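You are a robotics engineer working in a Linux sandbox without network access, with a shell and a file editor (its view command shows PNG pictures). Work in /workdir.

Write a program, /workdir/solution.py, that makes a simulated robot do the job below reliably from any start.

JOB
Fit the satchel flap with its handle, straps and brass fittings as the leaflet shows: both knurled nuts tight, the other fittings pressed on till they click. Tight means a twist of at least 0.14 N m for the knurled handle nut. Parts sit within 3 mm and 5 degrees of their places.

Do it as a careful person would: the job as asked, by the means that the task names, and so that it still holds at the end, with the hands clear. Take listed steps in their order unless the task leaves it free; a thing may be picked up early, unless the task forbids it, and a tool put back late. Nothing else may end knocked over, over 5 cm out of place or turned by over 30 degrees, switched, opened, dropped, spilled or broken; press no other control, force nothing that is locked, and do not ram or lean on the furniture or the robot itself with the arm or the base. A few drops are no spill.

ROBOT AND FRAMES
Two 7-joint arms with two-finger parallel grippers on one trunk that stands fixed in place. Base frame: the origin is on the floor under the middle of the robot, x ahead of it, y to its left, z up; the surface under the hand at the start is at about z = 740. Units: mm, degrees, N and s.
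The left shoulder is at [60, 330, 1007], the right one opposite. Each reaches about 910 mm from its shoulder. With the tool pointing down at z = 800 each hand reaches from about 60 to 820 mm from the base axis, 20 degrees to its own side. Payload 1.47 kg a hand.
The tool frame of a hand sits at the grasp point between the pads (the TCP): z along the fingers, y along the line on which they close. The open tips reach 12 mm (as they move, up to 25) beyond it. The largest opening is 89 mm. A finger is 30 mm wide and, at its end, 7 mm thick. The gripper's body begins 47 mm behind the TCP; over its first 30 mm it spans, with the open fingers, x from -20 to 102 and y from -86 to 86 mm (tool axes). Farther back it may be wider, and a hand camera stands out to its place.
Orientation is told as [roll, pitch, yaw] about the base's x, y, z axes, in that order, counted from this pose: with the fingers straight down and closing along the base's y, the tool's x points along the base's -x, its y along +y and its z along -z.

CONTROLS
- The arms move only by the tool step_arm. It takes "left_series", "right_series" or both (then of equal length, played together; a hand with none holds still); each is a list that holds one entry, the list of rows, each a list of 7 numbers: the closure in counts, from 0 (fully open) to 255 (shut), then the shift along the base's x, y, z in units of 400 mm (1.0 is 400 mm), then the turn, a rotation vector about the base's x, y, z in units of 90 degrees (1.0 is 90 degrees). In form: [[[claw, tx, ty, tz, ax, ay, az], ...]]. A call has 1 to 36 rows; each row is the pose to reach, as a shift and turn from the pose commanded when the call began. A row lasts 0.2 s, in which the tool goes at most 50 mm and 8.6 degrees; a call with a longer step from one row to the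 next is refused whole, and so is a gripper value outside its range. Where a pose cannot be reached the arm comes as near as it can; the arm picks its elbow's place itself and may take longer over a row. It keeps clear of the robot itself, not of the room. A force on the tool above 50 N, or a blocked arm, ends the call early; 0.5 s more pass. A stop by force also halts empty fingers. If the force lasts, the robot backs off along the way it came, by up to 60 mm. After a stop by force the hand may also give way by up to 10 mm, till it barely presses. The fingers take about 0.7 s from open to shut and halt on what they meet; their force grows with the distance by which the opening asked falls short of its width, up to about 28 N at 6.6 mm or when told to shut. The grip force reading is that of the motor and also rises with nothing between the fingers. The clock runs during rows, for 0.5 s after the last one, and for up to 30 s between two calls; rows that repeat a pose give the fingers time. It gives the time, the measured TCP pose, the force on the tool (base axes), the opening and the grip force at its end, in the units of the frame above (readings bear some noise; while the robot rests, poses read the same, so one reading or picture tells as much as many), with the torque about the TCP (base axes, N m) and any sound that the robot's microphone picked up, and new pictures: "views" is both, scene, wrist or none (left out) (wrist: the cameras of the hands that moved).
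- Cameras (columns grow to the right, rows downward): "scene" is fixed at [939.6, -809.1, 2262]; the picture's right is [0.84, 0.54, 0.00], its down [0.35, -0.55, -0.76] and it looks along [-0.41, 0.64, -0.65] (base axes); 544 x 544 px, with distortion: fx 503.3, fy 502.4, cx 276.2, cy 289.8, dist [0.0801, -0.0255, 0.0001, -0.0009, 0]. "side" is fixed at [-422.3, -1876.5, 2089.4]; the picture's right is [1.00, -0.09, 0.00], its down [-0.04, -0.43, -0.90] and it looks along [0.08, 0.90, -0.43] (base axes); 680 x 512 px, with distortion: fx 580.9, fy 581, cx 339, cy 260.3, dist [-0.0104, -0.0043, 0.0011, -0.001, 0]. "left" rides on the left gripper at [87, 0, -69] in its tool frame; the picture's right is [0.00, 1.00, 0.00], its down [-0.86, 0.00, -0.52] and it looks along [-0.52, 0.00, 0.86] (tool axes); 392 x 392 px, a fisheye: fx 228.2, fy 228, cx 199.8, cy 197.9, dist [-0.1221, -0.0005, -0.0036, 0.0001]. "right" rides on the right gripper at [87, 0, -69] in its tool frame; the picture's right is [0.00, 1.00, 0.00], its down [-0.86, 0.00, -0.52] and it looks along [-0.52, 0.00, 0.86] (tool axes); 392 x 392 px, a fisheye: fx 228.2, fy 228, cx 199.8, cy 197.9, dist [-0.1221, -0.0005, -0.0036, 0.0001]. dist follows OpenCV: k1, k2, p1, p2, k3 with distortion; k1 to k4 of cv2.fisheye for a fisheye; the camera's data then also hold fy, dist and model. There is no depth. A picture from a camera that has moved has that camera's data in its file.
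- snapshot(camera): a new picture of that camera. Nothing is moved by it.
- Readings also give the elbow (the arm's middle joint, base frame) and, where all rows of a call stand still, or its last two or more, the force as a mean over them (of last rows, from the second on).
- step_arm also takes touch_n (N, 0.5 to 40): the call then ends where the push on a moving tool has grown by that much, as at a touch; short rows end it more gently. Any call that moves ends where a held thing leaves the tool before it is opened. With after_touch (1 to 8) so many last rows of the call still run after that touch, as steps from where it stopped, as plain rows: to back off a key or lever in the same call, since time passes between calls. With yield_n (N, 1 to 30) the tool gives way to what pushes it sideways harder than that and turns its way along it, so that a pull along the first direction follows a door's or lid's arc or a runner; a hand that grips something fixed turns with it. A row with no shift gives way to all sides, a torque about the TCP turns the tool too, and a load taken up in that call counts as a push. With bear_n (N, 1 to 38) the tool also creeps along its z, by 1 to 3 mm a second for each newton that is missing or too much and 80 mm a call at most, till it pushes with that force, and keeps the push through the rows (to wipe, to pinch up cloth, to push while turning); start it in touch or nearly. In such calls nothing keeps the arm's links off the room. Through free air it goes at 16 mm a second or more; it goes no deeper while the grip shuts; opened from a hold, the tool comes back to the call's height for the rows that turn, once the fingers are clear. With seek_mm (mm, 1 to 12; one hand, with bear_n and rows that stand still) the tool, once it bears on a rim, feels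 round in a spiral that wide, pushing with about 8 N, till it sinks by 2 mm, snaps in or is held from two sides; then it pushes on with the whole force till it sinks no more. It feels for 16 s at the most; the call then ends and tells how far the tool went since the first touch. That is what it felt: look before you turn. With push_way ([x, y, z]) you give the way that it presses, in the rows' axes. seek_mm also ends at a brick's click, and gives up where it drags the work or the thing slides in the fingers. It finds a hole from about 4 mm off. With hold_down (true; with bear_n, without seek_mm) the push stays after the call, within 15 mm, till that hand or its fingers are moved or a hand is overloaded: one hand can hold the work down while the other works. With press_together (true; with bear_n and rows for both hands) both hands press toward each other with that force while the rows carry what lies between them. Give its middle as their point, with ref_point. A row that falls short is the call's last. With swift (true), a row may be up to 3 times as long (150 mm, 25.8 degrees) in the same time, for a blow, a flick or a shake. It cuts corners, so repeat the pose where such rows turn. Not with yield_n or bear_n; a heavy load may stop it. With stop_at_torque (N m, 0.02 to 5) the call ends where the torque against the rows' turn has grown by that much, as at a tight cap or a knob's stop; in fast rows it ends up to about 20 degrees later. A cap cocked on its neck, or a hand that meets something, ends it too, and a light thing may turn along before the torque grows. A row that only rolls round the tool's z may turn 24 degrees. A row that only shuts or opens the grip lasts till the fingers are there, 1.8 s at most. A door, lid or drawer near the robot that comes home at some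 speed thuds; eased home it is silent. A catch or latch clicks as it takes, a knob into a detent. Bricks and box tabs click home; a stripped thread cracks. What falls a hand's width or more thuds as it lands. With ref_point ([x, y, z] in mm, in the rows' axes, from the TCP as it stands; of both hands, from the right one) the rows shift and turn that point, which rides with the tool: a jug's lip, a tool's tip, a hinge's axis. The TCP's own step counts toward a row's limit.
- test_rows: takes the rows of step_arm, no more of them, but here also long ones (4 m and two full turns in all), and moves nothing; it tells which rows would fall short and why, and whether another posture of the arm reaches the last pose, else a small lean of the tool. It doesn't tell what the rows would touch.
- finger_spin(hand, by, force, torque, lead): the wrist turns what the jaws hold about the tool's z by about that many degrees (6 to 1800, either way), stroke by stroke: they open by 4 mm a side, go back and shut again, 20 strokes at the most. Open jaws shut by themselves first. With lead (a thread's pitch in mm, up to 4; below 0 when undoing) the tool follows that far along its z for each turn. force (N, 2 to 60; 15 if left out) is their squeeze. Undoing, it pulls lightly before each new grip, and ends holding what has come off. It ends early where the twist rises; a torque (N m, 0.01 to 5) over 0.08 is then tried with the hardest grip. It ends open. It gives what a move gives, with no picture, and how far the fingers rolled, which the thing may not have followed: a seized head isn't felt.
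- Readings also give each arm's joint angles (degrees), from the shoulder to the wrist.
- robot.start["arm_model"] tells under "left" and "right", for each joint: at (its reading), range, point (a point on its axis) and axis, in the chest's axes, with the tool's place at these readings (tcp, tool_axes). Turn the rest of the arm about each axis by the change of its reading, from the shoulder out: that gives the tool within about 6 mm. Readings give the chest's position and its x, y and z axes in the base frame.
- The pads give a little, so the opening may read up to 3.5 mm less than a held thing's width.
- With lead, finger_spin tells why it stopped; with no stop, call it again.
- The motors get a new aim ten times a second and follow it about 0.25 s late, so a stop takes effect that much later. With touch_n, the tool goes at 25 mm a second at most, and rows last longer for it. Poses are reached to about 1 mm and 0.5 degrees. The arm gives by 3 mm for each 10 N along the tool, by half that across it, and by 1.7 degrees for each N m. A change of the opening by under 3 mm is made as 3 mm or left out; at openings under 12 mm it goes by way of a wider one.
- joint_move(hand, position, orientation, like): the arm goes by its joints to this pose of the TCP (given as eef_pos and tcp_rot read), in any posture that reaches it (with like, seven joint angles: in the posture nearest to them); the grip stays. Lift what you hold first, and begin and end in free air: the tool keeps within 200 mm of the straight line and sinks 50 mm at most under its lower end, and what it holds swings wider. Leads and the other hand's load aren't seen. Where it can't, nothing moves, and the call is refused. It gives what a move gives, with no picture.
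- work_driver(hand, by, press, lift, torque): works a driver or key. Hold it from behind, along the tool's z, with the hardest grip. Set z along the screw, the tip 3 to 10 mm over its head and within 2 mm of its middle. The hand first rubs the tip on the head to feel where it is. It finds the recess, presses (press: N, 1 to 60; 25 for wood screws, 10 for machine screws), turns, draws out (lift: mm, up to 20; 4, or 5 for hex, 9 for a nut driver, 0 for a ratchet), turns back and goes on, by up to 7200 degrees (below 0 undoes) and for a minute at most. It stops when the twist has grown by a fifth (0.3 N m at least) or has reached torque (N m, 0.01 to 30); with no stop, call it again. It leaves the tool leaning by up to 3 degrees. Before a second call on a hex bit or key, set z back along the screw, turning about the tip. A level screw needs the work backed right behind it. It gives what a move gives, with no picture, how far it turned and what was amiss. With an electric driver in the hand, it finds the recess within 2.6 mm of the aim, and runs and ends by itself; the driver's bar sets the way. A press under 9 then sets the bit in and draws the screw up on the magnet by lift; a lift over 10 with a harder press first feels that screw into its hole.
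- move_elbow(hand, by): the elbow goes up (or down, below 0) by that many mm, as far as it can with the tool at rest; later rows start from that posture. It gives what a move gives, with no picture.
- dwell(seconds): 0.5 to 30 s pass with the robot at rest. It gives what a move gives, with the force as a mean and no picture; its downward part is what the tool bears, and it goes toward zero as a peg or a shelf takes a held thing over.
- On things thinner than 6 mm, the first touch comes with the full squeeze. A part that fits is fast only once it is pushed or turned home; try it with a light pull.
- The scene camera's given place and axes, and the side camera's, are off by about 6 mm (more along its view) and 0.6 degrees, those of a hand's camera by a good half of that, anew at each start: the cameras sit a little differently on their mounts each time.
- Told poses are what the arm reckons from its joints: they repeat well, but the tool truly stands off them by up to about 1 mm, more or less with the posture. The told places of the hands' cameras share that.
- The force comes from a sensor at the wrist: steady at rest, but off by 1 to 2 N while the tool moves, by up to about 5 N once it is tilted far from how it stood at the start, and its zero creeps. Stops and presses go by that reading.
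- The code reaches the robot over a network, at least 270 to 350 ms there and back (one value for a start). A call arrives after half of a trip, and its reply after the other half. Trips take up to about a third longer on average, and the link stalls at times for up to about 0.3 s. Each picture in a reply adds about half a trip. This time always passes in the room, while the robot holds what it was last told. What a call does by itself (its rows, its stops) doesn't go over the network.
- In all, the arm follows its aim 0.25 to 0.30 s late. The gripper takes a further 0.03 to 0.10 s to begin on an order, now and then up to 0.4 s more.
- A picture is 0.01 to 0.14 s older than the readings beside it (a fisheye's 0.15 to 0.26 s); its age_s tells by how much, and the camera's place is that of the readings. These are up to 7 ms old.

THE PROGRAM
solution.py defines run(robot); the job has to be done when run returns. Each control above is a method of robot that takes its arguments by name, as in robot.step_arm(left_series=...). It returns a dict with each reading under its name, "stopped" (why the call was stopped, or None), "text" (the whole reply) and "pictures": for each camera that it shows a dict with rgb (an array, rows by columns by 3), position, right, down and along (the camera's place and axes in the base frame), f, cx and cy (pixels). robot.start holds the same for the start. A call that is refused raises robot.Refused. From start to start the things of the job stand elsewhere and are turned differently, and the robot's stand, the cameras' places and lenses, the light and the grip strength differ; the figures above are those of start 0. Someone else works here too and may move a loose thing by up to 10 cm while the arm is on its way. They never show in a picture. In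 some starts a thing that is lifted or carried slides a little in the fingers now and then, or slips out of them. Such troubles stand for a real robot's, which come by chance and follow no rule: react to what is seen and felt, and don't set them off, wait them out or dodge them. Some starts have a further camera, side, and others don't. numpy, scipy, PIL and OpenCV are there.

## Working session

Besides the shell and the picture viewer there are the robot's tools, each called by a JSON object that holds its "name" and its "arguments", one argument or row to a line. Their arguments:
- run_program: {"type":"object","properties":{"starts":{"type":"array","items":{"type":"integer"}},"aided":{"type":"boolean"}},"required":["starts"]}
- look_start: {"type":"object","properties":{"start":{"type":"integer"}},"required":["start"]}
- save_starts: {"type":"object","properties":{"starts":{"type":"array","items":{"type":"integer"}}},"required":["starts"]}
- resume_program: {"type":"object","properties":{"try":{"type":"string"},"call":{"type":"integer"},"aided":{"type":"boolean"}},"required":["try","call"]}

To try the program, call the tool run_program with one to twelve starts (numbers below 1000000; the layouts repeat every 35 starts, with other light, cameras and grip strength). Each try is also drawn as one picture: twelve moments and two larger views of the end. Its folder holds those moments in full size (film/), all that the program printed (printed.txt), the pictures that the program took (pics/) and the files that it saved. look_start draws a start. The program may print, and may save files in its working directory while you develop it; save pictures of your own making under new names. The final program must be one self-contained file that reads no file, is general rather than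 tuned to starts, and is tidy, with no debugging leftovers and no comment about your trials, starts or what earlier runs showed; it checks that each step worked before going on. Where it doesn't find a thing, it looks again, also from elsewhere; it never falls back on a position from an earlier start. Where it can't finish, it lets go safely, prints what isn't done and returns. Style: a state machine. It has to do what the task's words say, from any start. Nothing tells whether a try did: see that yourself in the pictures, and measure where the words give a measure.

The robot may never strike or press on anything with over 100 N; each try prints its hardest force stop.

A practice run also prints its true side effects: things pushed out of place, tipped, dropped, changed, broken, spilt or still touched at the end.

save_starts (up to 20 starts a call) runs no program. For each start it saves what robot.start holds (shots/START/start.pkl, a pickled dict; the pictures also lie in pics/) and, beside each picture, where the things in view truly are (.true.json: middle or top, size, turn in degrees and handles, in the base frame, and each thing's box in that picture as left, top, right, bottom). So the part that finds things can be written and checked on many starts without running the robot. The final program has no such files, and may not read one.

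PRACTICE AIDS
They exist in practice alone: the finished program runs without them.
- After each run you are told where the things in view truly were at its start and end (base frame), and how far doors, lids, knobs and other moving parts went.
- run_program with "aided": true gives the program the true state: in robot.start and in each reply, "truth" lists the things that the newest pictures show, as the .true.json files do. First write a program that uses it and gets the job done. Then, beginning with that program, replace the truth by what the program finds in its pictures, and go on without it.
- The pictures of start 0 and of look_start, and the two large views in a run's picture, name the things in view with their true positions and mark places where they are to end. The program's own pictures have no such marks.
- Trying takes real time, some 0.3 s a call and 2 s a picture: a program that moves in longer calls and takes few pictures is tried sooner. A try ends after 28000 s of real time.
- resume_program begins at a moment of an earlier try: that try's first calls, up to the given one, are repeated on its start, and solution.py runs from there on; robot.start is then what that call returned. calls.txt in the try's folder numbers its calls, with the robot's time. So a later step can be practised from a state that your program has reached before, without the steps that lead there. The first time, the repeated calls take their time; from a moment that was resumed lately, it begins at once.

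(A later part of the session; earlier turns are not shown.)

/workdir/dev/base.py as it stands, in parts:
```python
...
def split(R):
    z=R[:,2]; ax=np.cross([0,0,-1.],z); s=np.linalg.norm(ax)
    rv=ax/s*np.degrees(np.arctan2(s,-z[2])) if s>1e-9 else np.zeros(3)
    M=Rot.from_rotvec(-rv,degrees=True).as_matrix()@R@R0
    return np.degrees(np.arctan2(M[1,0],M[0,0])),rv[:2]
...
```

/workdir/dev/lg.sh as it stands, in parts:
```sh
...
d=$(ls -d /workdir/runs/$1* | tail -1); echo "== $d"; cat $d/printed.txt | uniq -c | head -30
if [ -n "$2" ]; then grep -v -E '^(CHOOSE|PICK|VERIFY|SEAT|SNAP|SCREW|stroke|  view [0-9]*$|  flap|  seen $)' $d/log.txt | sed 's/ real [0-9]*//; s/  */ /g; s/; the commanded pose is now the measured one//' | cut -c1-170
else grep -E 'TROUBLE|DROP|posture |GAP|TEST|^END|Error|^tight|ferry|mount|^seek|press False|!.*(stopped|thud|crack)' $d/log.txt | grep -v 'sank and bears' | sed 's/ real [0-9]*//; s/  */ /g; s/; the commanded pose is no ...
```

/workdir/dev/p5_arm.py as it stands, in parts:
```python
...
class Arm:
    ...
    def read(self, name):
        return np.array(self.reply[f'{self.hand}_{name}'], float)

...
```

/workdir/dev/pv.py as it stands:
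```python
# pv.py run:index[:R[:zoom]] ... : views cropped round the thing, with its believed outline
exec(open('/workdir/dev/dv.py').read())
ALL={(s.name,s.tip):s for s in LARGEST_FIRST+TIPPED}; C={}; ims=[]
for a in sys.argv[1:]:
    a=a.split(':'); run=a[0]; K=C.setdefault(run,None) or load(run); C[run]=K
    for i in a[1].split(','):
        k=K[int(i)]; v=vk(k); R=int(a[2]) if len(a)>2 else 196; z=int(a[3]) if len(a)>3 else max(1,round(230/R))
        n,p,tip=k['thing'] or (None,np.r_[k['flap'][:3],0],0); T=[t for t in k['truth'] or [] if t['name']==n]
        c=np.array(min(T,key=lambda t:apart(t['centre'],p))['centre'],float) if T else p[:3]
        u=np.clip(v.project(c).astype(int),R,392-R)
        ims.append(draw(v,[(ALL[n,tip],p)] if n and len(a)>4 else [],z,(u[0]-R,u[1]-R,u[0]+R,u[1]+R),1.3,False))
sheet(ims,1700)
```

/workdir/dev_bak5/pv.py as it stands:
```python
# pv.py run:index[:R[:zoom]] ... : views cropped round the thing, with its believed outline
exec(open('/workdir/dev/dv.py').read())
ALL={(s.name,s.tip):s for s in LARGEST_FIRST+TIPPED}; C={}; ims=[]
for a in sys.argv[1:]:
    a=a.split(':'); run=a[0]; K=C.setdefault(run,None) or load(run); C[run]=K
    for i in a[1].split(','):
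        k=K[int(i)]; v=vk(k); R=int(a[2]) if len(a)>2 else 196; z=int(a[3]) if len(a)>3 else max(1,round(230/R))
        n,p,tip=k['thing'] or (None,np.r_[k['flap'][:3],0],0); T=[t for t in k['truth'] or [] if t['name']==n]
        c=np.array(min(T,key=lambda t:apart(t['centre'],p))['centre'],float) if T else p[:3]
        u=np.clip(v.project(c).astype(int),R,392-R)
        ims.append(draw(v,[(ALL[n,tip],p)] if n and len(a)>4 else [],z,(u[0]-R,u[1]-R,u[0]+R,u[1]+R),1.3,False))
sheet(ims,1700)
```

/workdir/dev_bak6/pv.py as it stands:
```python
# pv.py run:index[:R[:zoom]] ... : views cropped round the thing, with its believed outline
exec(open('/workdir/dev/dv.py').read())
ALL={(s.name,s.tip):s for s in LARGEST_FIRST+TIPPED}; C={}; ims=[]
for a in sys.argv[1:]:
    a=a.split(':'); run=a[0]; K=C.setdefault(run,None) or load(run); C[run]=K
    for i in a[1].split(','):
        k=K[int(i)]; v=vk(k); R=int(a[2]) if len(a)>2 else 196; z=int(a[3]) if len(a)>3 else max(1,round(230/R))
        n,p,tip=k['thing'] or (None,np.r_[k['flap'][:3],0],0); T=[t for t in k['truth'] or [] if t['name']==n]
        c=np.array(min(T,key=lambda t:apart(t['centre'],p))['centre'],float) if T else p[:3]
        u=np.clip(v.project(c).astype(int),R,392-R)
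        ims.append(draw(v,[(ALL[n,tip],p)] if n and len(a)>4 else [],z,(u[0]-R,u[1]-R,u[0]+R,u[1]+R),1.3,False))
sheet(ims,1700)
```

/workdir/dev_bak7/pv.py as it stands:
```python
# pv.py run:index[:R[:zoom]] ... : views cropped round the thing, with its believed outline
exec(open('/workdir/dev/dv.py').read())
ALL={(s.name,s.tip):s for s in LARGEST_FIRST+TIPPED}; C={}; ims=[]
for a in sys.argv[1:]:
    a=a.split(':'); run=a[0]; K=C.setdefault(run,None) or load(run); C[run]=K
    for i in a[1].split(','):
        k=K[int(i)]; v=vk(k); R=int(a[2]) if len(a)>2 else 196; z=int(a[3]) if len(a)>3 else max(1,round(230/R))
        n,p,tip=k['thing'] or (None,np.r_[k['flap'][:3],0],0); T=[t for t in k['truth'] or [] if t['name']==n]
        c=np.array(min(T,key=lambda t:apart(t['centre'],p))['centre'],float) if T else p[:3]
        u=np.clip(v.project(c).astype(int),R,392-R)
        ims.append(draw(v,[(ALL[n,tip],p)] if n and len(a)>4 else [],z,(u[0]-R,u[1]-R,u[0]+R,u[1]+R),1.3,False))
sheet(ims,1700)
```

{"name": "run_program", "arguments": {
  "starts": [73,75,77,78,80,82,84,87],
  "aided": true
}}

```text
start 73: the program ran to its end; ended at 2038 s after 873 calls; force stops 0; side effects: none; picture: runs/048_start73/film.png
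truly, at the start (base frame, mm): satchel flap middle [662.0, 236.0, 753.0], turned -93.0 degrees; handle bar middle [622.0, 484.0, 756.0], turned 0.0 degrees; pointed strap middle [623.0, 544.0, 756.0], turned -90.0 degrees; pointed strap middle [623.0, 604.0, 756.0], turned -90.0 degrees; ring tab middle [669.0, -18.0, 758.0], turned 3.0 degrees; ring tab middle [672.0, -77.0, 758.0], turned 3.0 degrees; rolled handle middle [462.0, 349.0, 765.0], turned 63.0 degrees; knurled handle nut middle [699.0, 52.0, 748.0], turned 127.0 degrees; strap keeper middle [695.0, -142.0, 744.0], turned 132.0 degrees; knurled handle nut middle [485.0, -160.0, 748.0], turned -30.0 degrees; strap keeper middle [549.0, -144.0, 744.0], turned 63.0 degrees; rivet cap middle [639.0, -183.0, 745.0], turned -155.0 degrees; rivet cap middle [609.0, 56.0, 745.0], turned -134.0 degrees; rivet cap middle [507.0, 144.0, 745.0], turned 8.0 degrees; rivet cap middle [533.0, -55.0, 745.0], turned 157.0 degrees; rivet cap middle [470.0, -86.0, 745.0], turned -42.0 degrees
truly, at the end (base frame, mm): satchel flap middle [664.0, 238.0, 753.0], turned -95.0 degrees; handle bar middle [733.0, 231.0, 747.0], turned -95.0 degrees; pointed strap middle [597.0, 159.0, 747.0], turned -95.0 degrees; pointed strap middle [613.0, 327.0, 747.0], turned -95.0 degrees; ring tab middle [722.0, 117.0, 753.0], turned -95.0 degrees; ring tab middle [745.0, 345.0, 753.0], turned 85.0 degrees; rolled handle middle [733.0, 232.0, 778.0], turned -95.0 degrees; knurled handle nut middle [741.0, 317.0, 765.0], turned 124.0 degrees; strap keeper middle [600.0, 329.0, 750.0], turned -95.0 degrees; knurled handle nut middle [725.0, 146.0, 765.0], turned 89.0 degrees; strap keeper middle [584.0, 160.0, 750.0], turned 85.0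 degrees; rivet cap middle [640.0, 325.0, 754.0], turned -175.0 degrees; rivet cap middle [722.0, 114.0, 758.0], turned -132.0 degrees; rivet cap middle [661.0, 153.0, 754.0], turned 97.0 degrees; rivet cap middle [624.0, 156.0, 754.0], turned 45.0 degrees; rivet cap middle [744.0, 349.0, 758.0], turned -71.0 degrees
align: dropped
align: dropped
align: the part slipped out of the fingers
align: dropped
align: dropped
align: the part slipped out of the fingers
snap: the rivet cap did not click
align: the rivet cap has slid in the fingers
verify: the rivet cap does not sit at its place
approach: the rivet cap is not where it was
align: dropped
align: dropped
align: dropped
align: dropped
align: the part slipped out of the fingers

start 75: the program ran to its end; ended at 1762 s after 475 calls; force stops 0; side effects: none; picture: runs/048_start75/film.png
truly, at the start (base frame, mm): satchel flap middle [546.0, 278.0, 753.0], turned -88.0 degrees; handle bar middle [511.0, 534.0, 756.0], turned -11.0 degrees; pointed strap middle [524.0, 593.0, 756.0], turned -101.0 degrees; pointed strap middle [535.0, 651.0, 756.0], turned -101.0 degrees; ring tab middle [611.0, 69.0, 758.0], turned 12.0 degrees; ring tab middle [624.0, 10.0, 758.0], turned 12.0 degrees; rolled handle middle [377.0, 321.0, 765.0], turned 92.0 degrees; knurled handle nut middle [456.0, 15.0, 748.0], turned -108.0 degrees; strap keeper middle [456.0, -135.0, 744.0], turned -7.0 degrees; knurled handle nut middle [431.0, -40.0, 748.0], turned 134.0 degrees; strap keeper middle [515.0, -183.0, 744.0], turned 139.0 degrees; rivet cap middle [324.0, 307.0, 745.0], turned -30.0 degrees; rivet cap middle [390.0, 104.0, 745.0], turned 8.0 degrees; rivet cap middle [391.0, 164.0, 745.0], turned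 38.0 degrees; rivet cap middle [511.0, 55.0, 745.0], turned 131.0 degrees; rivet cap middle [486.0, -39.0, 745.0], turned 60.0 degrees
truly, at the end (base frame, mm): satchel flap middle [546.0, 278.0, 753.0], turned -88.0 degrees; handle bar middle [384.0, -2.0, 754.0], turned -120.0 degrees; pointed strap middle [524.0, 593.0, 756.0], turned -101.0 degrees; pointed strap middle [535.0, 651.0, 756.0], turned -101.0 degrees; ring tab middle [611.0, 69.0, 758.0], turned 12.0 degrees; ring tab middle [624.0, 10.0, 758.0], turned 12.0 degrees; rolled handle middle [377.0, 321.0, 765.0], turned 92.0 degrees; knurled handle nut middle [456.0, 15.0, 748.0], turned -108.0 degrees; strap keeper middle [456.0, -135.0, 744.0], turned -7.0 degrees; knurled handle nut middle [431.0, -40.0, 748.0], turned 134.0 degrees; strap keeper middle [515.0, -183.0, 744.0], turned 139.0 degrees; oval turn lock middle [341.0, 92.0, 749.0], turned 5.0 degrees; name card frame middle [707.0, -149.0, 744.0], turned -104.0 degrees; thumb nut middle [400.0, -625.0, 747.0], turned -90.0 degrees; thumb nut middle [400.0, -565.0, 747.0], turned -90.0 degrees; strap rest middle [523.0, 593.0, 747.0], turned -101.0 degrees
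align: dropped
approach: the handle bar is not where it was
approach: the handle bar is not where it was
approach: the handle bar is not where it was
choose: no handle bar is to be seen
approach: the handle bar is not where it was
approach: the handle bar is not where it was
approach: the handle bar is not where it was
approach: the handle bar is not where it was
approach: the handle bar is not where it was
approach: the handle bar is not where it was
approach: the handle bar is out of reach
approach: the handle bar is not where it was
approach: the handle bar is not where it was
approach: the handle bar is not where it was
approach: the handle bar is not where it was
not done: handle bar
not done: ring tab
not done: ring tab
not done: rolled handle
not done: knurled handle nut
not done: knurled handle nut
not done: pointed strap
not done: pointed strap
not done: rivet cap
not done: rivet cap
not done: rivet cap
not done: rivet cap
not done: rivet cap
not done: rivet cap
not done: strap keeper
not done: strap keeper
not done: name card frame
not done: oval turn lock

start 77: the program ran to its end; ended at 1681 s after 711 calls; force stops 0; side effects: none; picture: runs/048_start77/film.png
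truly, at the start (base frame, mm): satchel flap middle [590.0, 276.0, 753.0], turned 90.0 degrees; handle bar middle [547.0, 470.0, 756.0], turned 0.0 degrees; pointed strap middle [547.0, 530.0, 756.0], turned -90.0 degrees; pointed strap middle [547.0, 590.0, 756.0], turned -90.0 degrees; ring tab middle [828.0, 106.0, 758.0], turned 2.0 degrees; ring tab middle [831.0, 46.0, 758.0], turned 2.0 degrees; rolled handle middle [447.0, 262.0, 765.0], turned -88.0 degrees; knurled handle nut middle [725.0, 140.0, 748.0], turned 22.0 degrees; strap keeper middle [651.0, 41.0, 744.0], turned 170.0 degrees; knurled handle nut middle [681.0, -128.0, 748.0], turned 143.0 degrees; strap keeper middle [857.0, -36.0, 744.0], turned 44.0 degrees; rivet cap middle [435.0, 85.0, 745.0], turned -37.0 degrees; rivet cap middle [397.0, 221.0, 745.0], turned 178.0 degrees; rivet cap middle [424.0, -122.0, 745.0], turned -12.0 degrees; oval turn lock middle [455.0, -52.0, 749.0], turned -96.0 degrees; name card frame middle [676.0, -53.0, 744.0], turned -93.0 degrees
truly, at the end (base frame, mm): satchel flap middle [589.0, 276.0, 753.0], turned 90.0 degrees; handle bar middle [519.0, 276.0, 747.0], turned 90.0 degrees; pointed strap middle [649.0, 360.0, 747.0], turned 90.0 degrees; pointed strap middle [647.0, 191.0, 747.0], turned 90.0 degrees; ring tab middle [520.0, 390.0, 753.0], turned 90.0 degrees; ring tab middle [519.0, 161.0, 753.0], turned -90.0 degrees; rolled handle middle [519.0, 275.0, 778.0], turned -90.0 degrees; knurled handle nut middle [519.0, 362.0, 765.0], turned -176.0 degrees; strap keeper middle [661.0, 360.0, 750.0], turned -90.0 degrees; knurled handle nut middle [519.0, 190.0, 765.0], turned -132.0 degrees; strap keeper middle [661.0, 190.0, 750.0], turned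 90.0 degrees; rivet cap middle [621.0, 361.0, 754.0], turned 108.0 degrees; rivet cap middle [584.0, 191.0, 754.0], turned 9.0 degrees; rivet cap middle [519.0, 158.0, 758.0], turned -22.0 degrees; rivet cap middle [621.0, 191.0, 754.0], turned -94.0 degrees; rivet cap middle [519.0, 394.0, 758.0], turned 15.0 degrees
align: dropped
verify: the handle bar does not sit at its place
align: dropped
align: dropped
align: dropped
align: dropped
align: dropped
align: dropped

start 78: the program ran to its end; ended at 1914 s after 613 calls; force stops 0; side effects: none; picture: runs/048_start78/film.png
truly, at the start (base frame, mm): satchel flap middle [653.0, 233.0, 753.0], turned -94.0 degrees; handle bar middle [624.0, 477.0, 756.0], turned 22.0 degrees; pointed strap middle [602.0, 533.0, 756.0], turned -68.0 degrees; pointed strap middle [580.0, 588.0, 756.0], turned -68.0 degrees; ring tab middle [712.0, 28.0, 758.0], turned -21.0 degrees; ring tab middle [691.0, -29.0, 758.0], turned -21.0 degrees; rolled handle middle [460.0, 260.0, 765.0], turned -80.0 degrees; knurled handle nut middle [457.0, -191.0, 748.0], turned -136.0 degrees; strap keeper middle [689.0, -143.0, 744.0], turned -37.0 degrees; knurled handle nut middle [635.0, -143.0, 748.0], turned -5.0 degrees; strap keeper middle [767.0, -144.0, 744.0], turned -168.0 degrees; rivet cap middle [524.0, -9.0, 745.0], turned -94.0 degrees; rivet cap middle [563.0, 49.0, 745.0], turned 123.0 degrees; rivet cap middle [505.0, 62.0, 745.0], turned -130.0 degrees; rivet cap middle [511.0, -104.0, 745.0], turned -79.0 degrees; rivet cap middle [599.0, -231.0, 745.0], turned 145.0 degrees
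truly, at the end (base frame, mm): satchel flap middle [653.0, 233.0, 753.0], turned -94.0 degrees; handle bar middle [722.0, 229.0, 747.0], turned -94.0 degrees; pointed strap middle [602.0, 533.0, 756.0], turned -68.0 degrees; pointed strap middle [580.0, 588.0, 756.0], turned -68.0 degrees; ring tab middle [715.0, 114.0, 753.0], turned -94.0 degrees; ring tab middle [730.0, 343.0, 753.0], turned 87.0 degrees; rolled handle middle [501.0, 318.0, 749.0], turned -103.0 degrees; knurled handle nut middle [457.0, -191.0, 748.0], turned -136.0 degrees; strap keeper middle [689.0, -143.0, 744.0], turned -37.0 degrees; knurled handle nut middle [635.0, -143.0, 748.0], turned -5.0 degrees; strap keeper middle [767.0, -144.0, 744.0], turned -168.0 degrees; rivet cap middle [599.0, -231.0, 745.0], turned 145.0 degrees; oval turn lock middle [435.0, 0.0, 749.0], turned 114.0 degrees; name card frame middle [531.0, -156.0, 744.0], turned 164.0 degrees; strap rest middle [601.0, 533.0, 747.0], turned -68.0 degrees; thumb nut middle [500.0, -615.0, 747.0], turned -90.0 degrees
align: dropped
align: the part slipped out of the fingers
align: the part slipped out of the fingers
align: dropped
set_down: the rolled handle does not come to lie well
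set_down: the rolled handle does not come to lie well
set_down: the rolled handle does not come to lie well
set_down: the rolled handle does not come to lie well
set_down: the rolled handle does not come to lie well
set_down: the rolled handle does not come to lie well
set_down: the rolled handle does not come to lie well
set_down: the rolled handle does not come to lie well
set_down: the rolled handle does not come to lie well
set_down: the rolled handle does not come to lie well
set_down: the rolled handle does not come to lie well
set_down: the rolled handle does not come to lie well
set_down: the rolled handle does not come to lie well
set_down: the rolled handle does not come to lie well
set_down: the rolled handle does not come to lie well
not done: rolled handle
not done: knurled handle nut
not done: knurled handle nut
not done: pointed strap
not done: pointed strap
not done: rivet cap
not done: rivet cap
not done: rivet cap
not done: rivet cap
not done: rivet cap
not done: rivet cap
not done: strap keeper
not done: strap keeper
not done: name card frame
not done: oval turn lock

start 80: the program ran to its end; ended at 1706 s after 720 calls; force stops 0; side effects: none; picture: runs/048_start80/film.png
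truly, at the start (base frame, mm): satchel flap middle [579.0, 222.0, 753.0], turned -90.0 degrees; handle bar middle [560.0, 489.0, 756.0], turned -29.0 degrees; pointed strap middle [590.0, 541.0, 756.0], turned -119.0 degrees; pointed strap middle [619.0, 593.0, 756.0], turned -119.0 degrees; ring tab middle [651.0, -47.0, 758.0], turned 15.0 degrees; ring tab middle [666.0, -105.0, 758.0], turned 15.0 degrees; rolled handle middle [441.0, 277.0, 765.0], turned -93.0 degrees; knurled handle nut middle [529.0, -45.0, 748.0], turned 159.0 degrees; strap keeper middle [718.0, 107.0, 744.0], turned 76.0 degrees; knurled handle nut middle [548.0, -130.0, 748.0], turned 8.0 degrees; strap keeper middle [446.0, 7.0, 744.0], turned -21.0 degrees; rivet cap middle [466.0, -38.0, 745.0], turned 174.0 degrees; rivet cap middle [372.0, 180.0, 745.0], turned 70.0 degrees; rivet cap middle [603.0, 37.0, 745.0], turned 158.0 degrees; rivet cap middle [459.0, -174.0, 745.0], turned 88.0 degrees; rivet cap middle [373.0, 97.0, 745.0], turned -167.0 degrees
truly, at the end (base frame, mm): satchel flap middle [582.0, 223.0, 753.0], turned -92.0 degrees; handle bar middle [652.0, 220.0, 747.0], turned -92.0 degrees; pointed strap middle [519.0, 140.0, 747.0], turned -92.0 degrees; pointed strap middle [527.0, 309.0, 747.0], turned -92.0 degrees; ring tab middle [647.0, 106.0, 753.0], turned -92.0 degrees; ring tab middle [657.0, 334.0, 753.0], turned 88.0 degrees; rolled handle middle [651.0, 221.0, 778.0], turned 88.0 degrees; knurled handle nut middle [648.0, 134.0, 765.0], turned -135.0 degrees; strap keeper middle [513.0, 310.0, 750.0], turned 88.0 degrees; knurled handle nut middle [655.0, 306.0, 765.0], turned 121.0 degrees; strap keeper middle [507.0, 140.0, 750.0], turned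 -92.0 degrees; rivet cap middle [584.0, 137.0, 754.0], turned -140.0 degrees; rivet cap middle [647.0, 102.0, 758.0], turned 25.0 degrees; rivet cap middle [553.0, 309.0, 754.0], turned -143.0 degrees; rivet cap middle [547.0, 139.0, 754.0], turned -174.0 degrees; rivet cap middle [656.0, 338.0, 758.0], turned -123.0 degrees
pick: the fingers did not close on the ring tab
align: dropped
align: dropped
align: dropped
verify: the rolled handle does not sit at its place
align: dropped
align: dropped
align: dropped
verify: the rivet cap does not sit at its place
align: dropped
align: dropped
align: dropped
verify: the name card frame does not sit at its place

start 82: the program ran to its end; ended at 1760 s after 719 calls; force stops 0; side effects: none; picture: runs/048_start82/film.png
truly, at the start (base frame, mm): satchel flap middle [545.0, 197.0, 753.0], turned -99.0 degrees; handle bar middle [438.0, 435.0, 756.0], turned 15.0 degrees; pointed strap middle [424.0, 493.0, 756.0], turned -75.0 degrees; pointed strap middle [408.0, 551.0, 756.0], turned -75.0 degrees; ring tab middle [614.0, -20.0, 758.0], turned 0.0 degrees; ring tab middle [614.0, -80.0, 758.0], turned 0.0 degrees; rolled handle middle [355.0, 164.0, 765.0], turned 112.0 degrees; knurled handle nut middle [370.0, -82.0, 748.0], turned -47.0 degrees; strap keeper middle [410.0, -220.0, 744.0], turned -11.0 degrees; knurled handle nut middle [479.0, -149.0, 748.0], turned 27.0 degrees; strap keeper middle [489.0, -211.0, 744.0], turned -134.0 degrees; rivet cap middle [461.0, -78.0, 745.0], turned 46.0 degrees; rivet cap middle [369.0, -28.0, 745.0], turned -158.0 degrees; rivet cap middle [683.0, -71.0, 745.0], turned -116.0 degrees; rivet cap middle [432.0, -9.0, 745.0], turned 50.0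 degrees; oval turn lock middle [324.0, -223.0, 749.0], turned 32.0 degrees
truly, at the end (base frame, mm): satchel flap middle [548.0, 195.0, 753.0], turned -101.0 degrees; handle bar middle [617.0, 182.0, 747.0], turned -102.0 degrees; pointed strap middle [474.0, 124.0, 747.0], turned -102.0 degrees; pointed strap middle [508.0, 290.0, 747.0], turned -101.0 degrees; ring tab middle [593.0, 70.0, 753.0], turned -101.0 degrees; ring tab middle [639.0, 293.0, 753.0], turned 79.0 degrees; rolled handle middle [617.0, 182.0, 778.0], turned 79.0 degrees; knurled handle nut middle [600.0, 97.0, 765.0], turned 113.0 degrees; strap keeper middle [461.0, 127.0, 750.0], turned -101.0 degrees; knurled handle nut middle [634.0, 266.0, 765.0], turned -128.0 degrees; strap keeper middle [495.0, 293.0, 750.0], turned 79.0 degrees; rivet cap middle [500.0, 119.0, 754.0], turned 70.0 degrees; rivet cap middle [593.0, 66.0, 758.0], turned -10.0 degrees; rivet cap middle [536.0, 111.0, 754.0], turned -145.0 degrees; rivet cap middle [534.0, 285.0, 754.0], turned 25.0 degrees; rivet cap middle [640.0, 297.0, 758.0], turned -125.0 degrees
align: dropped
align: dropped
align: dropped
set_down: the part slipped out of the fingers
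align: the part slipped out of the fingers
align: dropped
align: dropped
align: dropped
align: dropped
align: dropped
set_down: the part slipped out of the fingers
align: dropped

start 84: the program ran to its end; ended at 1561 s after 644 calls; force stops 0; side effects: none; picture: runs/048_start84/film.png
truly, at the start (base frame, mm): satchel flap middle [663.0, 241.0, 753.0], turned -86.0 degrees; handle bar middle [613.0, 460.0, 756.0], turned -6.0 degrees; pointed strap middle [620.0, 519.0, 756.0], turned -96.0 degrees; pointed strap middle [627.0, 579.0, 756.0], turned -96.0 degrees; ring tab middle [696.0, 13.0, 758.0], turned 0.0 degrees; ring tab middle [696.0, -47.0, 758.0], turned 0.0 degrees; rolled handle middle [449.0, 310.0, 765.0], turned -90.0 degrees; knurled handle nut middle [492.0, 33.0, 748.0], turned -6.0 degrees; strap keeper middle [774.0, -144.0, 744.0], turned 33.0 degrees; knurled handle nut middle [514.0, -144.0, 748.0], turned -18.0 degrees; strap keeper middle [811.0, 20.0, 744.0], turned -54.0 degrees; rivet cap middle [417.0, 73.0, 745.0], turned 67.0 degrees; rivet cap middle [490.0, 237.0, 745.0], turned 122.0 degrees; rivet cap middle [497.0, -191.0, 745.0], turned 33.0 degrees; rivet cap middle [460.0, 106.0, 745.0], turned -3.0 degrees; rivet cap middle [399.0, 215.0, 745.0], turned 131.0 degrees
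truly, at the end (base frame, mm): satchel flap middle [665.0, 241.0, 753.0], turned -89.0 degrees; handle bar middle [735.0, 242.0, 747.0], turned 91.0 degrees; pointed strap middle [607.0, 155.0, 747.0], turned -89.0 degrees; pointed strap middle [606.0, 324.0, 747.0], turned -89.0 degrees; ring tab middle [736.0, 128.0, 753.0], turned -89.0 degrees; ring tab middle [734.0, 356.0, 753.0], turned 91.0 degrees; rolled handle middle [735.0, 242.0, 778.0], turned 91.0 degrees; knurled handle nut middle [736.0, 156.0, 765.0], turned 18.0 degrees; strap keeper middle [592.0, 325.0, 750.0], turned 91.0 degrees; knurled handle nut middle [734.0, 328.0, 765.0], turned 100.0 degrees; strap keeper middle [594.0, 155.0, 750.0], turned -89.0 degrees; rivet cap middle [671.0, 156.0, 754.0], turned 85.0 degrees; rivet cap middle [733.0, 360.0, 758.0], turned 156.0 degrees; rivet cap middle [632.0, 325.0, 754.0], turned 73.0 degrees; rivet cap middle [634.0, 155.0, 754.0], turned 10.0 degrees; rivet cap middle [737.0, 124.0, 758.0], turned 149.0 degrees
align: dropped
align: dropped
align: dropped
approach: the knurled handle nut is not where it was
align: dropped
align: dropped
align: dropped
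align: dropped
align: dropped
align: dropped

start 87: the program ran to its end; ended at 4646 s after 2335 calls; force stops 0; side effects: none; picture: runs/048_start87/film.png
truly, at the start (base frame, mm): satchel flap middle [649.0, 210.0, 753.0], turned -89.0 degrees; handle bar middle [570.0, 446.0, 756.0], turned 14.0 degrees; pointed strap middle [557.0, 504.0, 756.0], turned -76.0 degrees; pointed strap middle [542.0, 562.0, 756.0], turned -76.0 degrees; ring tab middle [685.0, -3.0, 758.0], turned 14.0 degrees; ring tab middle [700.0, -61.0, 758.0], turned 14.0 degrees; rolled handle middle [436.0, 171.0, 765.0], turned 78.0 degrees; knurled handle nut middle [415.0, -99.0, 748.0], turned 153.0 degrees; strap keeper middle [486.0, -92.0, 744.0], turned 129.0 degrees; knurled handle nut middle [772.0, -182.0, 748.0], turned -156.0 degrees; strap keeper middle [530.0, 25.0, 744.0], turned 1.0 degrees; rivet cap middle [510.0, 271.0, 745.0], turned -43.0 degrees; rivet cap middle [811.0, -150.0, 745.0], turned -161.0 degrees; rivet cap middle [515.0, -15.0, 745.0], turned 133.0 degrees; rivet cap middle [588.0, -167.0, 745.0], turned -159.0 degrees; rivet cap middle [497.0, 74.0, 745.0], turned -136.0 degrees
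truly, at the end (base frame, mm): satchel flap middle [651.0, 209.0, 753.0], turned -89.0 degrees; handle bar middle [722.0, 211.0, 747.0], turned -89.0 degrees; pointed strap middle [557.0, 504.0, 756.0], turned -76.0 degrees; pointed strap middle [542.0, 563.0, 756.0], turned -76.0 degrees; ring tab middle [724.0, 97.0, 753.0], turned -88.0 degrees; ring tab middle [718.0, 325.0, 753.0], turned 91.0 degrees; rolled handle middle [721.0, 211.0, 778.0], turned -89.0 degrees; knurled handle nut middle [723.0, 125.0, 765.0], turned -105.0 degrees; strap keeper middle [486.0, -92.0, 744.0], turned 129.0 degrees; knurled handle nut middle [720.0, 297.0, 765.0], turned 18.0 degrees; strap keeper middle [529.0, 26.0, 744.0], turned 3.0 degrees; rivet cap middle [510.0, 271.0, 745.0], turned -43.0 degrees; rivet cap middle [811.0, -150.0, 745.0], turned -161.0 degrees; rivet cap middle [607.0, 22.0, 745.0], turned -37.0 degrees; oval turn lock middle [651.0, -235.0, 749.0], turned -70.0 degrees; name card frame middle [560.0, -111.0, 744.0], turned 156.0 degrees
align: dropped
align: dropped
align: dropped
pick: the fingers did not close on the knurled handle nut
align: dropped
screw: the nut does not get tight
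screw: the nut does not get tight
screw: the nut does not get tight
screw: the nut does not get tight
screw: the nut does not get tight
screw: the nut does not get tight
screw: the nut does not get tight
screw: the nut does not get tight
screw: the nut does not get tight
screw: the nut does not get tight
screw: the nut does not get tight
screw: the nut does not get tight
screw: the nut does not get tight
screw: the nut does not get tight
screw: the nut does not get tight
screw: the nut does not get tight
not done: knurled handle nut
not done: pointed strap
not done: pointed strap
not done: rivet cap
not done: rivet cap
not done: rivet cap
not done: rivet cap
not done: rivet cap
not done: rivet cap
not done: strap keeper
not done: strap keeper
not done: name card frame
not done: oval turn lock
```

```bash
cd /workdir; grep -n -E '^(stroke|tight|SCREW|lower|held|   TROUBLE|   DROP|verify|  posture )' runs/048_start87/log.txt | sed 's/  */ /g' | awk 'NR>12' | head -75 | cut -c1-150
```

```text
140: DROP rolled handle 131 [ 28. -97. 27. -551.]
162:held rolled handle [0.08 0.4 0. 0.05] 0.42
164:lower [0.4 0.1 0.1 0. 0.1 0.2] [-0.4 0.2 2.6] [-0.1 0.4]
168:verify rolled handle [0.2 0.2 0. 0.3] 0.45
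179:held knurled handle nut [-0.52 0.04 0. 0. ] 0.67
181:lower [-0.4 -0.4 4.7 -0.2 -0.2 -0.2] [-0.2 0.3 0.4] [-0.5 0.2]
182:SCREW call 167 t 479 real 789 knurled handle nut
183:stroke 0.47 [-0.2 0.4 0.1] [ 0.03 -0.04 -0.04] [ 719.9 123.3 789.8 -102.4 0.1 0.2] False
184:stroke 0.94 [-1.3 0. 0. ] [ 0.03 -0.05 0.01] [ 719.8 122.9 791.6 -102.2 -0. 0.1] False
185:stroke 1.42 [-0.8 -0.1 -0.1] [ 0. -0.06 -0.02] [ 719.4 124.2 791.9 -102.3 0.1 0.1] False
186:stroke 1.89 [0. 0.5 0. ] [-0.01 -0.08 -0.03] [ 720. 123.4 791.5 -102.3 -0. 0.3] False
187:stroke 2.36 [-1.7 -0.3 0. ] [ 0. -0.06 -0.04] [ 719.4 123.8 791.1 -102.3 0.2 0.1] False
188:stroke 2.83 [0.1 0. 0. ] [-0.02 -0.07 -0.04] [ 719.9 123.8 789.9 -102.3 -0.1 -0. ] False
189:stroke 3.31 [-1.8 -0.6 0.2] [-0.03 -0.01 -0.04] [ 718.9 123.7 789.4 -102.5 0.1 -0.1] False
190:stroke 3.78 [-1.4 -0.3 0.2] [-0.09 -0.07 -0.04] [ 720. 122.9 789.3 -102.4 0. -0. ] False
191:stroke 4.25 [-0.1 0. -1.5] [-0.09 -0.09 -0.04] [ 719.7 124.3 789.3 -102.4 -0. -0.1] False
192:stroke 4.72 [ 0.1 -0.2 0. ] [-0.01 -0.12 -0.03] [ 719.7 123.5 787.7 -102.4 0.2 -0.1] False
193:stroke 5.2 [-3.6 1.1 3.2] [-0.02 0.02 -0.01] [ 719.3 124. 787.3 -102.4 0.1 0. ] False
194:stroke 5.67 [0.2 0.5 0.3] [-0.01 -0.07 -0.04] [ 719.8 123.5 787.4 -102.4 -0.1 -0. ] False
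195:stroke 5.97 [0. 1.1 0.1] [-0.12 -0.05 -0.04] [719.5 124.6 786.1 -39.5 -0. 0.1] True
196:tight True [-0.09 -0.11 -0.09] 44
200:verify knurled handle nut [-0.1 0.2 0. 0. ] 0.67
216: TROUBLE Trouble('the fingers did not close on the knurled handle nut')
239: posture 0 [569.7 -17.4 740. 0. ]
246: DROP knurled handle nut 283 [ 92. -63. 23. -261.]
269: posture 90 [584.1 -18.7 740. 175. ]
287: posture 0 [453.6 -9.5 740. 0. ]
297:held knurled handle nut [-0.52 0.04 0. 0. ] 0.7
299:lower [ 0.1 -0.3 -0.2 -0.4 -0.2 -0.1] [ 0.5 -0.4 1.6] [-0.2 -0.1]
300:SCREW call 336 t 876 real 1225 knurled handle nut
301:stroke 0.47 [-0.3 0.2 0.1] [ 0.01 -0.02 -0.04] [721.5 295.6 786.1 -88.5 -0.1 -0.1] False
302:stroke 0.95 [-0.4 0.2 0.1] [ 0. -0.04 -0.01] [721.7 296.3 792.6 -87.9 0.1 0.2] False
303:stroke 1.42 [-0.4 0.1 0.1] [ 0.01 -0.05 -0.03] [721.7 296.8 792. -87.9 -0.2 0. ] False
304:stroke 1.89 [-0.1 0.2 0. ] [ 0. 0. -0.02] [721.2 296.1 791.5 -88. -0.2 -0.1] False
305:stroke 2.36 [-0.3 0.1 0. ] [ 0.04 -0.08 -0.02] [721. 296. 790.6 -88.2 0. -0.1] False
306:stroke 2.84 [-0.5 -0.1 0.1] [ 0. -0.07 -0.03] [721.1 296.1 790.5 -87.9 -0.3 -0. ] False
307:stroke 3.31 [-0.3 0.4 0.1] [ 0.04 -0.07 -0.02] [721.2 296. 789.7 -88. 0. 0.1] False
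308:stroke 3.78 [-0.3 -0.4 -0.1] [ 0. -0.06 -0.02] [721.7 296.4 789.3 -88.2 0. -0.1] False
309:stroke 4.25 [-0.4 0.1 0.3] [ 0.01 -0.03 -0.02] [721.4 296.4 788.7 -88.2 0.2 -0.1] False
310:stroke 4.73 [-0.4 0.2 0.4] [ 0.01 -0.05 -0.04] [721.5 297. 788.6 -87.9 0.1 0.3] False
311:stroke 5.2 [-0.2 -0.1 0.1] [ 0.04 -0.02 -0.03] [721.5 296. 788.1 -88.3 -0.1 0.1] False
312:stroke 5.67 [-0.1 0.2 0.1] [-0.01 -0.01 -0.03] [721.6 295.9 786.9 -88.3 -0.2 -0. ] False
313:stroke 6.15 [-0.2 -0.1 -0.1] [-0.02 -0.02 -0.04] [721.7 296.2 787.1 -87.9 -0.2 0. ] False
314:stroke 6.62 [-1.4 -1.3 0.3] [-0.05 -0.01 -0.02] [721.3 295.5 786.1 -88.1 -0.1 -0.1] False
315:stroke 7.09 [-0.4 -0.2 0.3] [ 0.02 -0.02 -0.04] [721.6 296.2 786.5 -87.9 0. -0. ] False
316:stroke 7.56 [-0.6 -0.5 0.1] [ 0. -0.04 -0.03] [721.4 296.4 786.5 -88. -0.2 0.1] False
317:stroke 8.03 [-0.1 0.3 2.3] [ 0. -0.06 -0.03] [721.4 296.4 786.5 -87.9 -0.1 0.2] False
318:stroke 8.51 [-0.4 -0.1 0.6] [-0.01 -0.03 -0.04] [721.2 296.3 786.4 -87.9 -0.1 -0. ] False
319:stroke 8.98 [ 0.7 -1.2 -0.2] [-0.05 -0.01 -0.05] [721.2 296.1 786.3 -88. 0. 0.1] False
320:stroke 9.45 [-0.2 0.2 0.2] [-0.02 -0.02 -0.04] [721.5 296.4 786.6 -88.2 0.1 -0.2] False
321:stroke 9.93 [-1.7 -1.7 0.2] [-0.04 0. -0.04] [720.9 295.8 786.5 -88.2 0.2 0.1] False
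322:stroke 10.4 [-0.2 0.5 -0.2] [ 0.01 -0.04 -0.04] [721.2 296.2 786.1 -87.9 -0.2 0. ] False
323:stroke 10.87 [-0.7 0. 0.1] [-0.05 0. -0.05] [721.5 296. 786.5 -88.2 -0.1 -0. ] False
324:stroke 11.34 [-0.2 -0.1 0.1] [ 0. -0.01 -0.04] [721.3 296.5 786.4 -87.9 -0.2 0. ] False
325: TROUBLE Trouble('the nut does not get tight')
330:verify knurled handle nut [1.3 1.2 2.5 0. ] 0.67
332:SCREW call 461 t 1110 real 1500 knurled handle nut
333:stroke 0.47 [-0.4 0.1 -0.1] [ 0.02 -0.04 -0.05] [720.8 296.2 787.5 -88.1 0. -0.1] False
334:stroke 0.95 [-0.4 0.5 2.6] [ 0.05 -0.07 -0.04] [721.1 297. 793.1 -88.2 0. -0. ] False
335:stroke 1.42 [-0.1 -0.2 0. ] [ 0.04 0. -0.04] [721. 296.8 792.2 -88. -0.1 0.1] False
336:stroke 1.89 [-0.4 0. -0.1] [ 0.03 -0.05 -0.02] [721.1 296.7 792. -88. 0.3 -0.1] False
337:stroke 2.36 [-0.2 0.2 -0.2] [ 0.02 -0.05 -0.05] [720.9 296.3 791.3 -88.2 0.1 0.1] False
338:stroke 2.84 [-0.2 -0.2 0.1] [ 0.03 -0.05 -0.04] [720.7 296.5 790.7 -88. -0.1 0.1] False
339:stroke 3.31 [-0.3 0. 0.1] [ 0.02 -0.04 -0.03] [720.6 296.5 790.3 -88. 0. -0. ] False
340:stroke 3.78 [-0.3 0.1 0.1] [ 0.02 -0.04 -0.03] [721. 296.4 789.8 -88. -0.1 -0.1] False
341:stroke 4.25 [-0.4 0.1 0.2] [ 0. -0.03 -0.04] [720.6 296.6 788.6 -88.1 -0.2 -0. ] False
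342:stroke 4.73 [0.1 0.2 0.1] [ 0. 0. -0.04] [721.1 296.9 788.9 -88. 0.1 -0. ] False
343:stroke 5.2 [-0.3 0.1 0.1] [ 0.01 -0.03 -0.03] [720.8 296.6 788.4 -88.1 -0.1 -0. ] False
344:stroke 5.67 [-0.8 -1. 0.3] [ 0.04 0.01 -0.03] [720.9 296.3 788.1 -88. 0. -0. ] False
345:stroke 6.14 [-0.2 0.1 1.5] [ 0. -0.06 -0.05] [720.7 296.5 787.4 -87.9 -0.2 0.1] False
346:stroke 6.62 [-0.4 -0.1 -0.1] [ 0.03 -0.06 -0.04] [720.9 297.1 787. -88. 0.2 -0.2] False
347:stroke 7.09 [-0.3 -0.1 -0.2] [ 0.06 -0.05 -0.05] [721.2 296.5 786.4 -88. 0. -0. ] False
348:stroke 7.56 [-0.4 0.4 -0.1] [ 0. -0.05 -0.04] [720.9 296.7 786.4 -88.2 -0.1 -0. ] False
349:stroke 8.03 [-0.7 -1. 2.8] [ 0. -0.02 -0.03] [720.8 296. 786.8 -88. 0. -0. ] False
350:stroke 8.51 [-0.4 -0.2 -0.1] [ 0.01 -0.07 -0.05] [720.9 296.3 786.3 -87.9 -0.1 -0. ] False
```

```bash
cd /workdir; sed -n 246,299p runs/048_start87/log.txt | sed 's/  */ /g' | cut -c1-140 | grep -E 'true|posture|move'; for d in runs/0[2-4]*; do python3 - $d <<'E'
import sys,re,os
d=sys.argv[1]
if os.path.exists(d+'/log.txt'):
    B=re.split(r'\n(?=[A-Z_]+ call)',open(d+'/log.txt').read()); last=None
    for i,b in enumerate(B):
        if b.startswith('ALIGN') and 'nut' in b.split('\n')[0]:
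            t=re.findall(r'tilt (\d+)',b); last=t and int(t[-1])
            if last and last>20: print(d,b.split('\n')[0],last,re.findall(r'^lower \[([^\]]*)',B[i+1],re.M),re.findall(r'^tight.*|TROUBLE.*',B[i+2],re.M),len(re.findall('stroke',B[i+2])))
E
done
```

```text
 view 49 true [-26.7 -68.9] z 738.0 763.3 yaw 150.0 8.9 tilt 90
 view 50 true [0.1 1. ] z 738.0 740.0 yaw 150.0 8.9 tilt 90
 move 4 left 45.0 0.0 2.0 0.0 0.0 0.0 ferry0 tip0 [584. -18. 740. 220.] [560.1 47.1 740. 8.9] J [ 48. 31. -21.]
 view 51 true [-0.9 -1.2] z 738.0 740.0 yaw -6.0 -140.0 tilt 90
 move 4 left 45.0 0.0 2.0 0.0 0.0 0.0 ferry0 tip0 [584. -18. 740. 220.] [584.9 -18.3 740. 220. ] J [30. 10. 4.]
 view 52 true [-1.9 -0.7] z 738.0 740.0 yaw -6.0 -140.0 tilt 90
 view 53 true [-1.9 -0.7] z 738.0 740.0 yaw -6.0 -140.0 tilt 90
 view 54 true [-1.9 -0.7] z 738.0 740.0 yaw -6.0 -140.0 tilt 90
 postures [(0, 2468), (90, 2672)]
 posture 90 [584.1 -18.7 740. 175. ]
 view 55 true [-1.1 -0.3] z 738.0 740.0 yaw -6.0 175.0 tilt 90
 move 20 left 0.0 0.0 8.0 0.0 0.0 0.0 ferry60 tip90 [458. -4. 740. 320.] [584.1 -18.7 740. 175. ] J [29. 40. 7.]
 view 56 true [-4.9 -5.2] z 740.0 740.0 yaw 67.0 -40.0 tilt 180
 move 20 left 0.0 0.0 8.0 0.0 0.0 0.0 ferry60 tip0 [458. -4. 740. 320.] [453.6 -9.1 740. 320. ] J [35. 0. 5.]
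 view 57 true [-0.6 0.1] z 740.0 740.0 yaw 67.0 -40.0 tilt 180
 view 58 true [-0.6 0.1] z 740.0 740.0 yaw 67.0 -40.0 tilt 180
 view 59 true [-0.6 0.1] z 740.0 740.0 yaw 67.0 -40.0 tilt 180
 postures [(0, 2795), (90, 2503)]
 posture 0 [453.6 -9.5 740. 0. ]
 view 60 true [-0.6 0.5] z 740.0 740.0 yaw 67.0 0.0 tilt 180
 move 3 left 45.0 0.0 0.0 0.0 0.0 0.0 [721. 296. 757. 600.] [453. -9.5 740. 0. ] J [ 64. 22. -24.]
 view 61 true [-0.8 0.5] z 773.0 772.9 yaw 103.0 36.8 tilt 180
runs/029_start7 ALIGN call 174 t 471 real 1044 knurled handle nut 90 [' 0.   0.5  8.1 -0.2 -0.1'] ['tight False [-0.04  0.2   0.04] 105', "TROUBLE Trouble('the nut has come off its post')"] 3
runs/048_start87 ALIGN call 331 t 863 real 1208 knurled handle nut 180 [' 0.1 -0.3 -0.2 -0.4 -0.2 -0.1'] ["TROUBLE Trouble('the nut does not get tight')"] 24
```

```bash
cd /workdir; for d in runs/0[3-4]*; do python3 - $d <<'E'
import sys,re,os
d=sys.argv[1]
if os.path.exists(d+'/log.txt'):
    B=re.split(r'\n(?=[A-Z_]+ call)',open(d+'/log.txt').read())
    o=[re.findall(r'^lower \[([^\]]*)',b,re.M)[-1].split()[2] for b in B if b.startswith('SEAT') and 'nut' in b.split('\n')[0] and 'lower' in b]
    p=[re.findall(r'posture (\d+)',b)[0]+'/'+''.join(re.findall(r'tilt (\d+)',b)[-1:]) for b in B if b.startswith('INSPECT') and 'nut' in b.split('\n')[0] and 'posture ' in b]
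    if o or p: print(d[5:],*o,p or '',end=' | ')
E
done; python3 dev/pv.py 048_start87:52,53,54,55,57,58,59,61:36:5; cp /tmp/a.png /tmp/b.png; grep -n -B1 -A4 'INSPECT.*nut' runs/048_start87/log.txt | grep view | head -4
```

```text
033_start11 6.5 4.6  | 033_start18 4.6 4.7  | 033_start2 8.4 8.1  | 033_start5 4.8 4.7  | 033_start7 4.6 15.5 4.4  | 035_start2 4.5 4.8 ['0/0', '0/0'] | 035_start3 6. 4.7 ['0/0'] | 035_start4 4.6 4.7 ['0/0'] | 035_start5 5. 4.5 ['0/0'] | 035_start7 6. 6. ['0/0'] | 035_start9 6.1 6.3  | 036_start13 6.3 4.6  | 036_start15 4.6 4.5  | 036_start6 4.5 4.6  | 036_start8 4.7 4.5 ['0/0'] | 039_start0 4.9 4.7 ['0/0', '0/0'] | 039_start16 4.7 4.6 ['0/0'] | 039_start17 4.6 4.4 ['0/0'] | 039_start19 4.6 4.5  | 039_start6 4.6 4.7  | 044_start36 4.7 4.6  | 044_start38 4.6 4.3  | 044_start40 4.6 5.  | 044_start41 4.7 6.4  | 044_start46 6.4 4.2  | 044_start49 4.8 4.7 ['0/0'] | 044_start51 4.5 7.7 ['90/0', '90/4', '90/5', '90/5'] | 044_start53 4.7 4.5  | 046_start42 4.9 4.8  | 046_start43 4.8 4.7 ['0/0', '0/0'] | 046_start45 4.7 4.5  | 046_start47 4.5 7.  | 046_start48 6.4 4.7  | 046_start50 4.8 6.6  | 046_start51 4. 4.5  | 046_start52 4.6 5.8  | 047_start35 4.7 4.6  | 047_start37 5. 4.6  | 047_start39 4.1 6.2  | 047_start44 4.5 4.5 ['0/0', '0/0'] | 047_start54 4.5 4.7  | 047_start71 4.7 4.7  | 047_start76 4.9 4.8  | 048_start73 4.6 4.6 ['0/0', '0/0'] | 048_start77 5.9 4.1 ['0/0'] | 048_start80 4.5 4.9 ['0/0'] | 048_start82 4.2 4.6 ['0/0', '0/0'] | 048_start84 4.6 4.5 ['0/0', '0/0'] | 048_start87 4.7 -0.2 ['0/0', '90/90', '0/180'] | 235-  view 45 true [-1.1  0.8] z 740.0 740.0 yaw -136.0 20.0 tilt 0
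236-  view 46 true [-1.1  0.8] z 740.0 740.0 yaw -136.0 20.0 tilt 0
237-  view 47 true [-1.1  0.8] z 740.0 740.0 yaw -136.0 20.0 tilt 0
265-  view 52 true [-1.9 -0.7] z 738.0 740.0 yaw -6.0 -140.0 tilt 90
```

View /tmp/b.png

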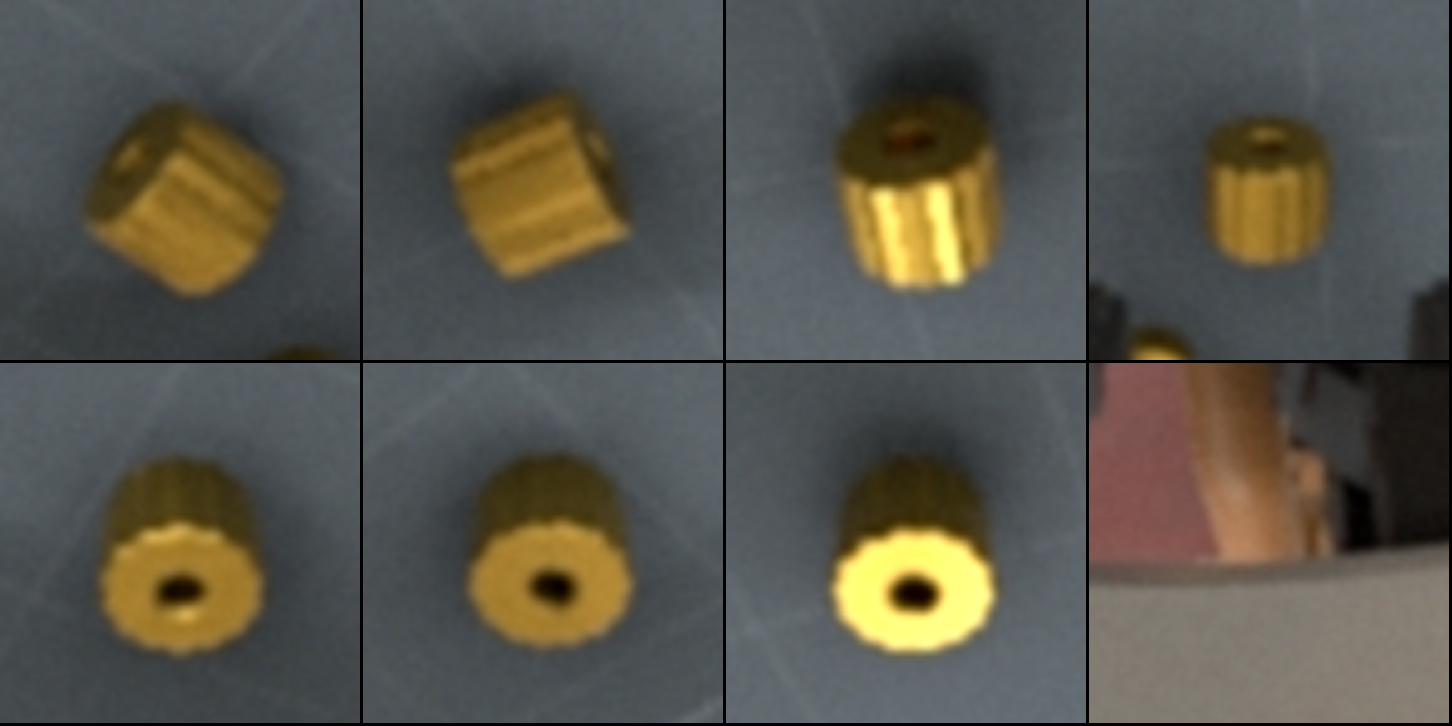

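```bash
cd /workdir; sed 's/ real [0-9]*//; s/  */ /g' runs/048_start75/log.txt | grep -v -E '^ view [0-9]*$' | sed -n 8,50p | cut -c1-190; python3 dev/pv.py 048_start75:14,15,16,17:196:1:1; cp /tmp/a.png /tmp/b.png
```

```text
APPROACH call 20 t 61 handle bar
 view 14 true [ 0.3 -0. ] z 754.0 754.0 yaw -11.0 169.0 tilt 0
 seen [(0, [511.0, 534.0, 754.0, 169.0], np.float64(0.38)), (0, [493.0, 538.0, 740.0, 169.0], np.float64(0.23)), (0, [511.0, 534.0, 754.0, 169.0], np.float64(0.38))]
 move 1 left 180.0 0.0 0.0 0.0 0.0 0.0 [616. 280. 745. 452.] [510.6 534.3 754. 168.8] J [ 8. 17. -33.]
PICK call 22 t 96 handle bar
 grip 28.1 [ 0. 0.1 0.5 -0.1 0.1 -0. ]
 DROP handle bar 26 [ -63. 14. 32. -515.]
RECOVER call 26 t 111 handle bar
SEARCH call 29 t 115 handle bar
 view 15 true [-37.8 34.6] z 745.0 772.2 yaw -50.0 117.6 tilt 25
 seen 
APPROACH call 31 t 119 handle bar
 view 16 true [ 0.1 -0.8] z 745.0 747.0 yaw -50.0 128.7 tilt 25
 seen [(0, [517.0, 379.0, 747.0, -230.0], np.float64(0.32)), (0, [517.0, 379.0, 747.0, 130.0], np.float64(0.32))]
 move 7 left 180.0 0.0 -45.0 0.0 0.0 0.0 ferry0 tip0 [386. 3. 740. 60.] [ 516.9 378.9 747. -230.1] J [ 16. 8. -26.]
PICK call 33 t 127 handle bar
 grip 26.7 [ 1.2 -0.6 1.3 -0. -0.1 0.3]
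 weight 0.5
SET_DOWN call 36 t 138 handle bar
 down [ 407.7 41. 774.9 -119.7 0.1 -0.2] [-1.4 1.8 14.8] 4.1
APPROACH call 43 t 153 handle bar
 view 17 true [-1.5 -4.8] z 740.0 740.0 yaw -120.0 60.0 tilt 90
 seen 
 TROUBLE Trouble('the handle bar is not where it was')
RECOVER call 47 t 164 handle bar
SEARCH call 49 t 168 handle bar
 view 18 true [-1.5 -4.8] z 740.0 740.0 yaw -120.0 60.0 tilt 90
 seen 
 view 19 true [-1.5 -4.8] z 740.0 740.0 yaw -120.0 60.0 tilt 90
 seen 
 view 20 true [-1.5 -4.8] z 740.0 740.0 yaw -120.0 60.0 tilt 90
 seen 
SURVEY call 55 t 184 handle bar
CALIBRATE call 67 t 220 
 mount [-2.61 1.21 -3.88 0.07 0. -0.03] [546.2 277.6 740. 272.3] 518
LIST_PARTS call 75 t 242 
 parts bar(565,681,754):0.22 handle(377,320,740):0.42 strap(535,652,754):0.38 strap(526,593,754):0.33 tab(625,11,754):0.40 tab(612,70,754):0.39 frame(708,-150,740):0.46 lock(341,91,740):0.63
CHOOSE call 75 t 242 
APPROACH call 75 t 242 handle bar
 seen 
 TROUBLE Trouble('the handle bar is not where it was')
RECOVER call 80 t 287 handle bar
SEARCH call 82 t 292 handle bar
```

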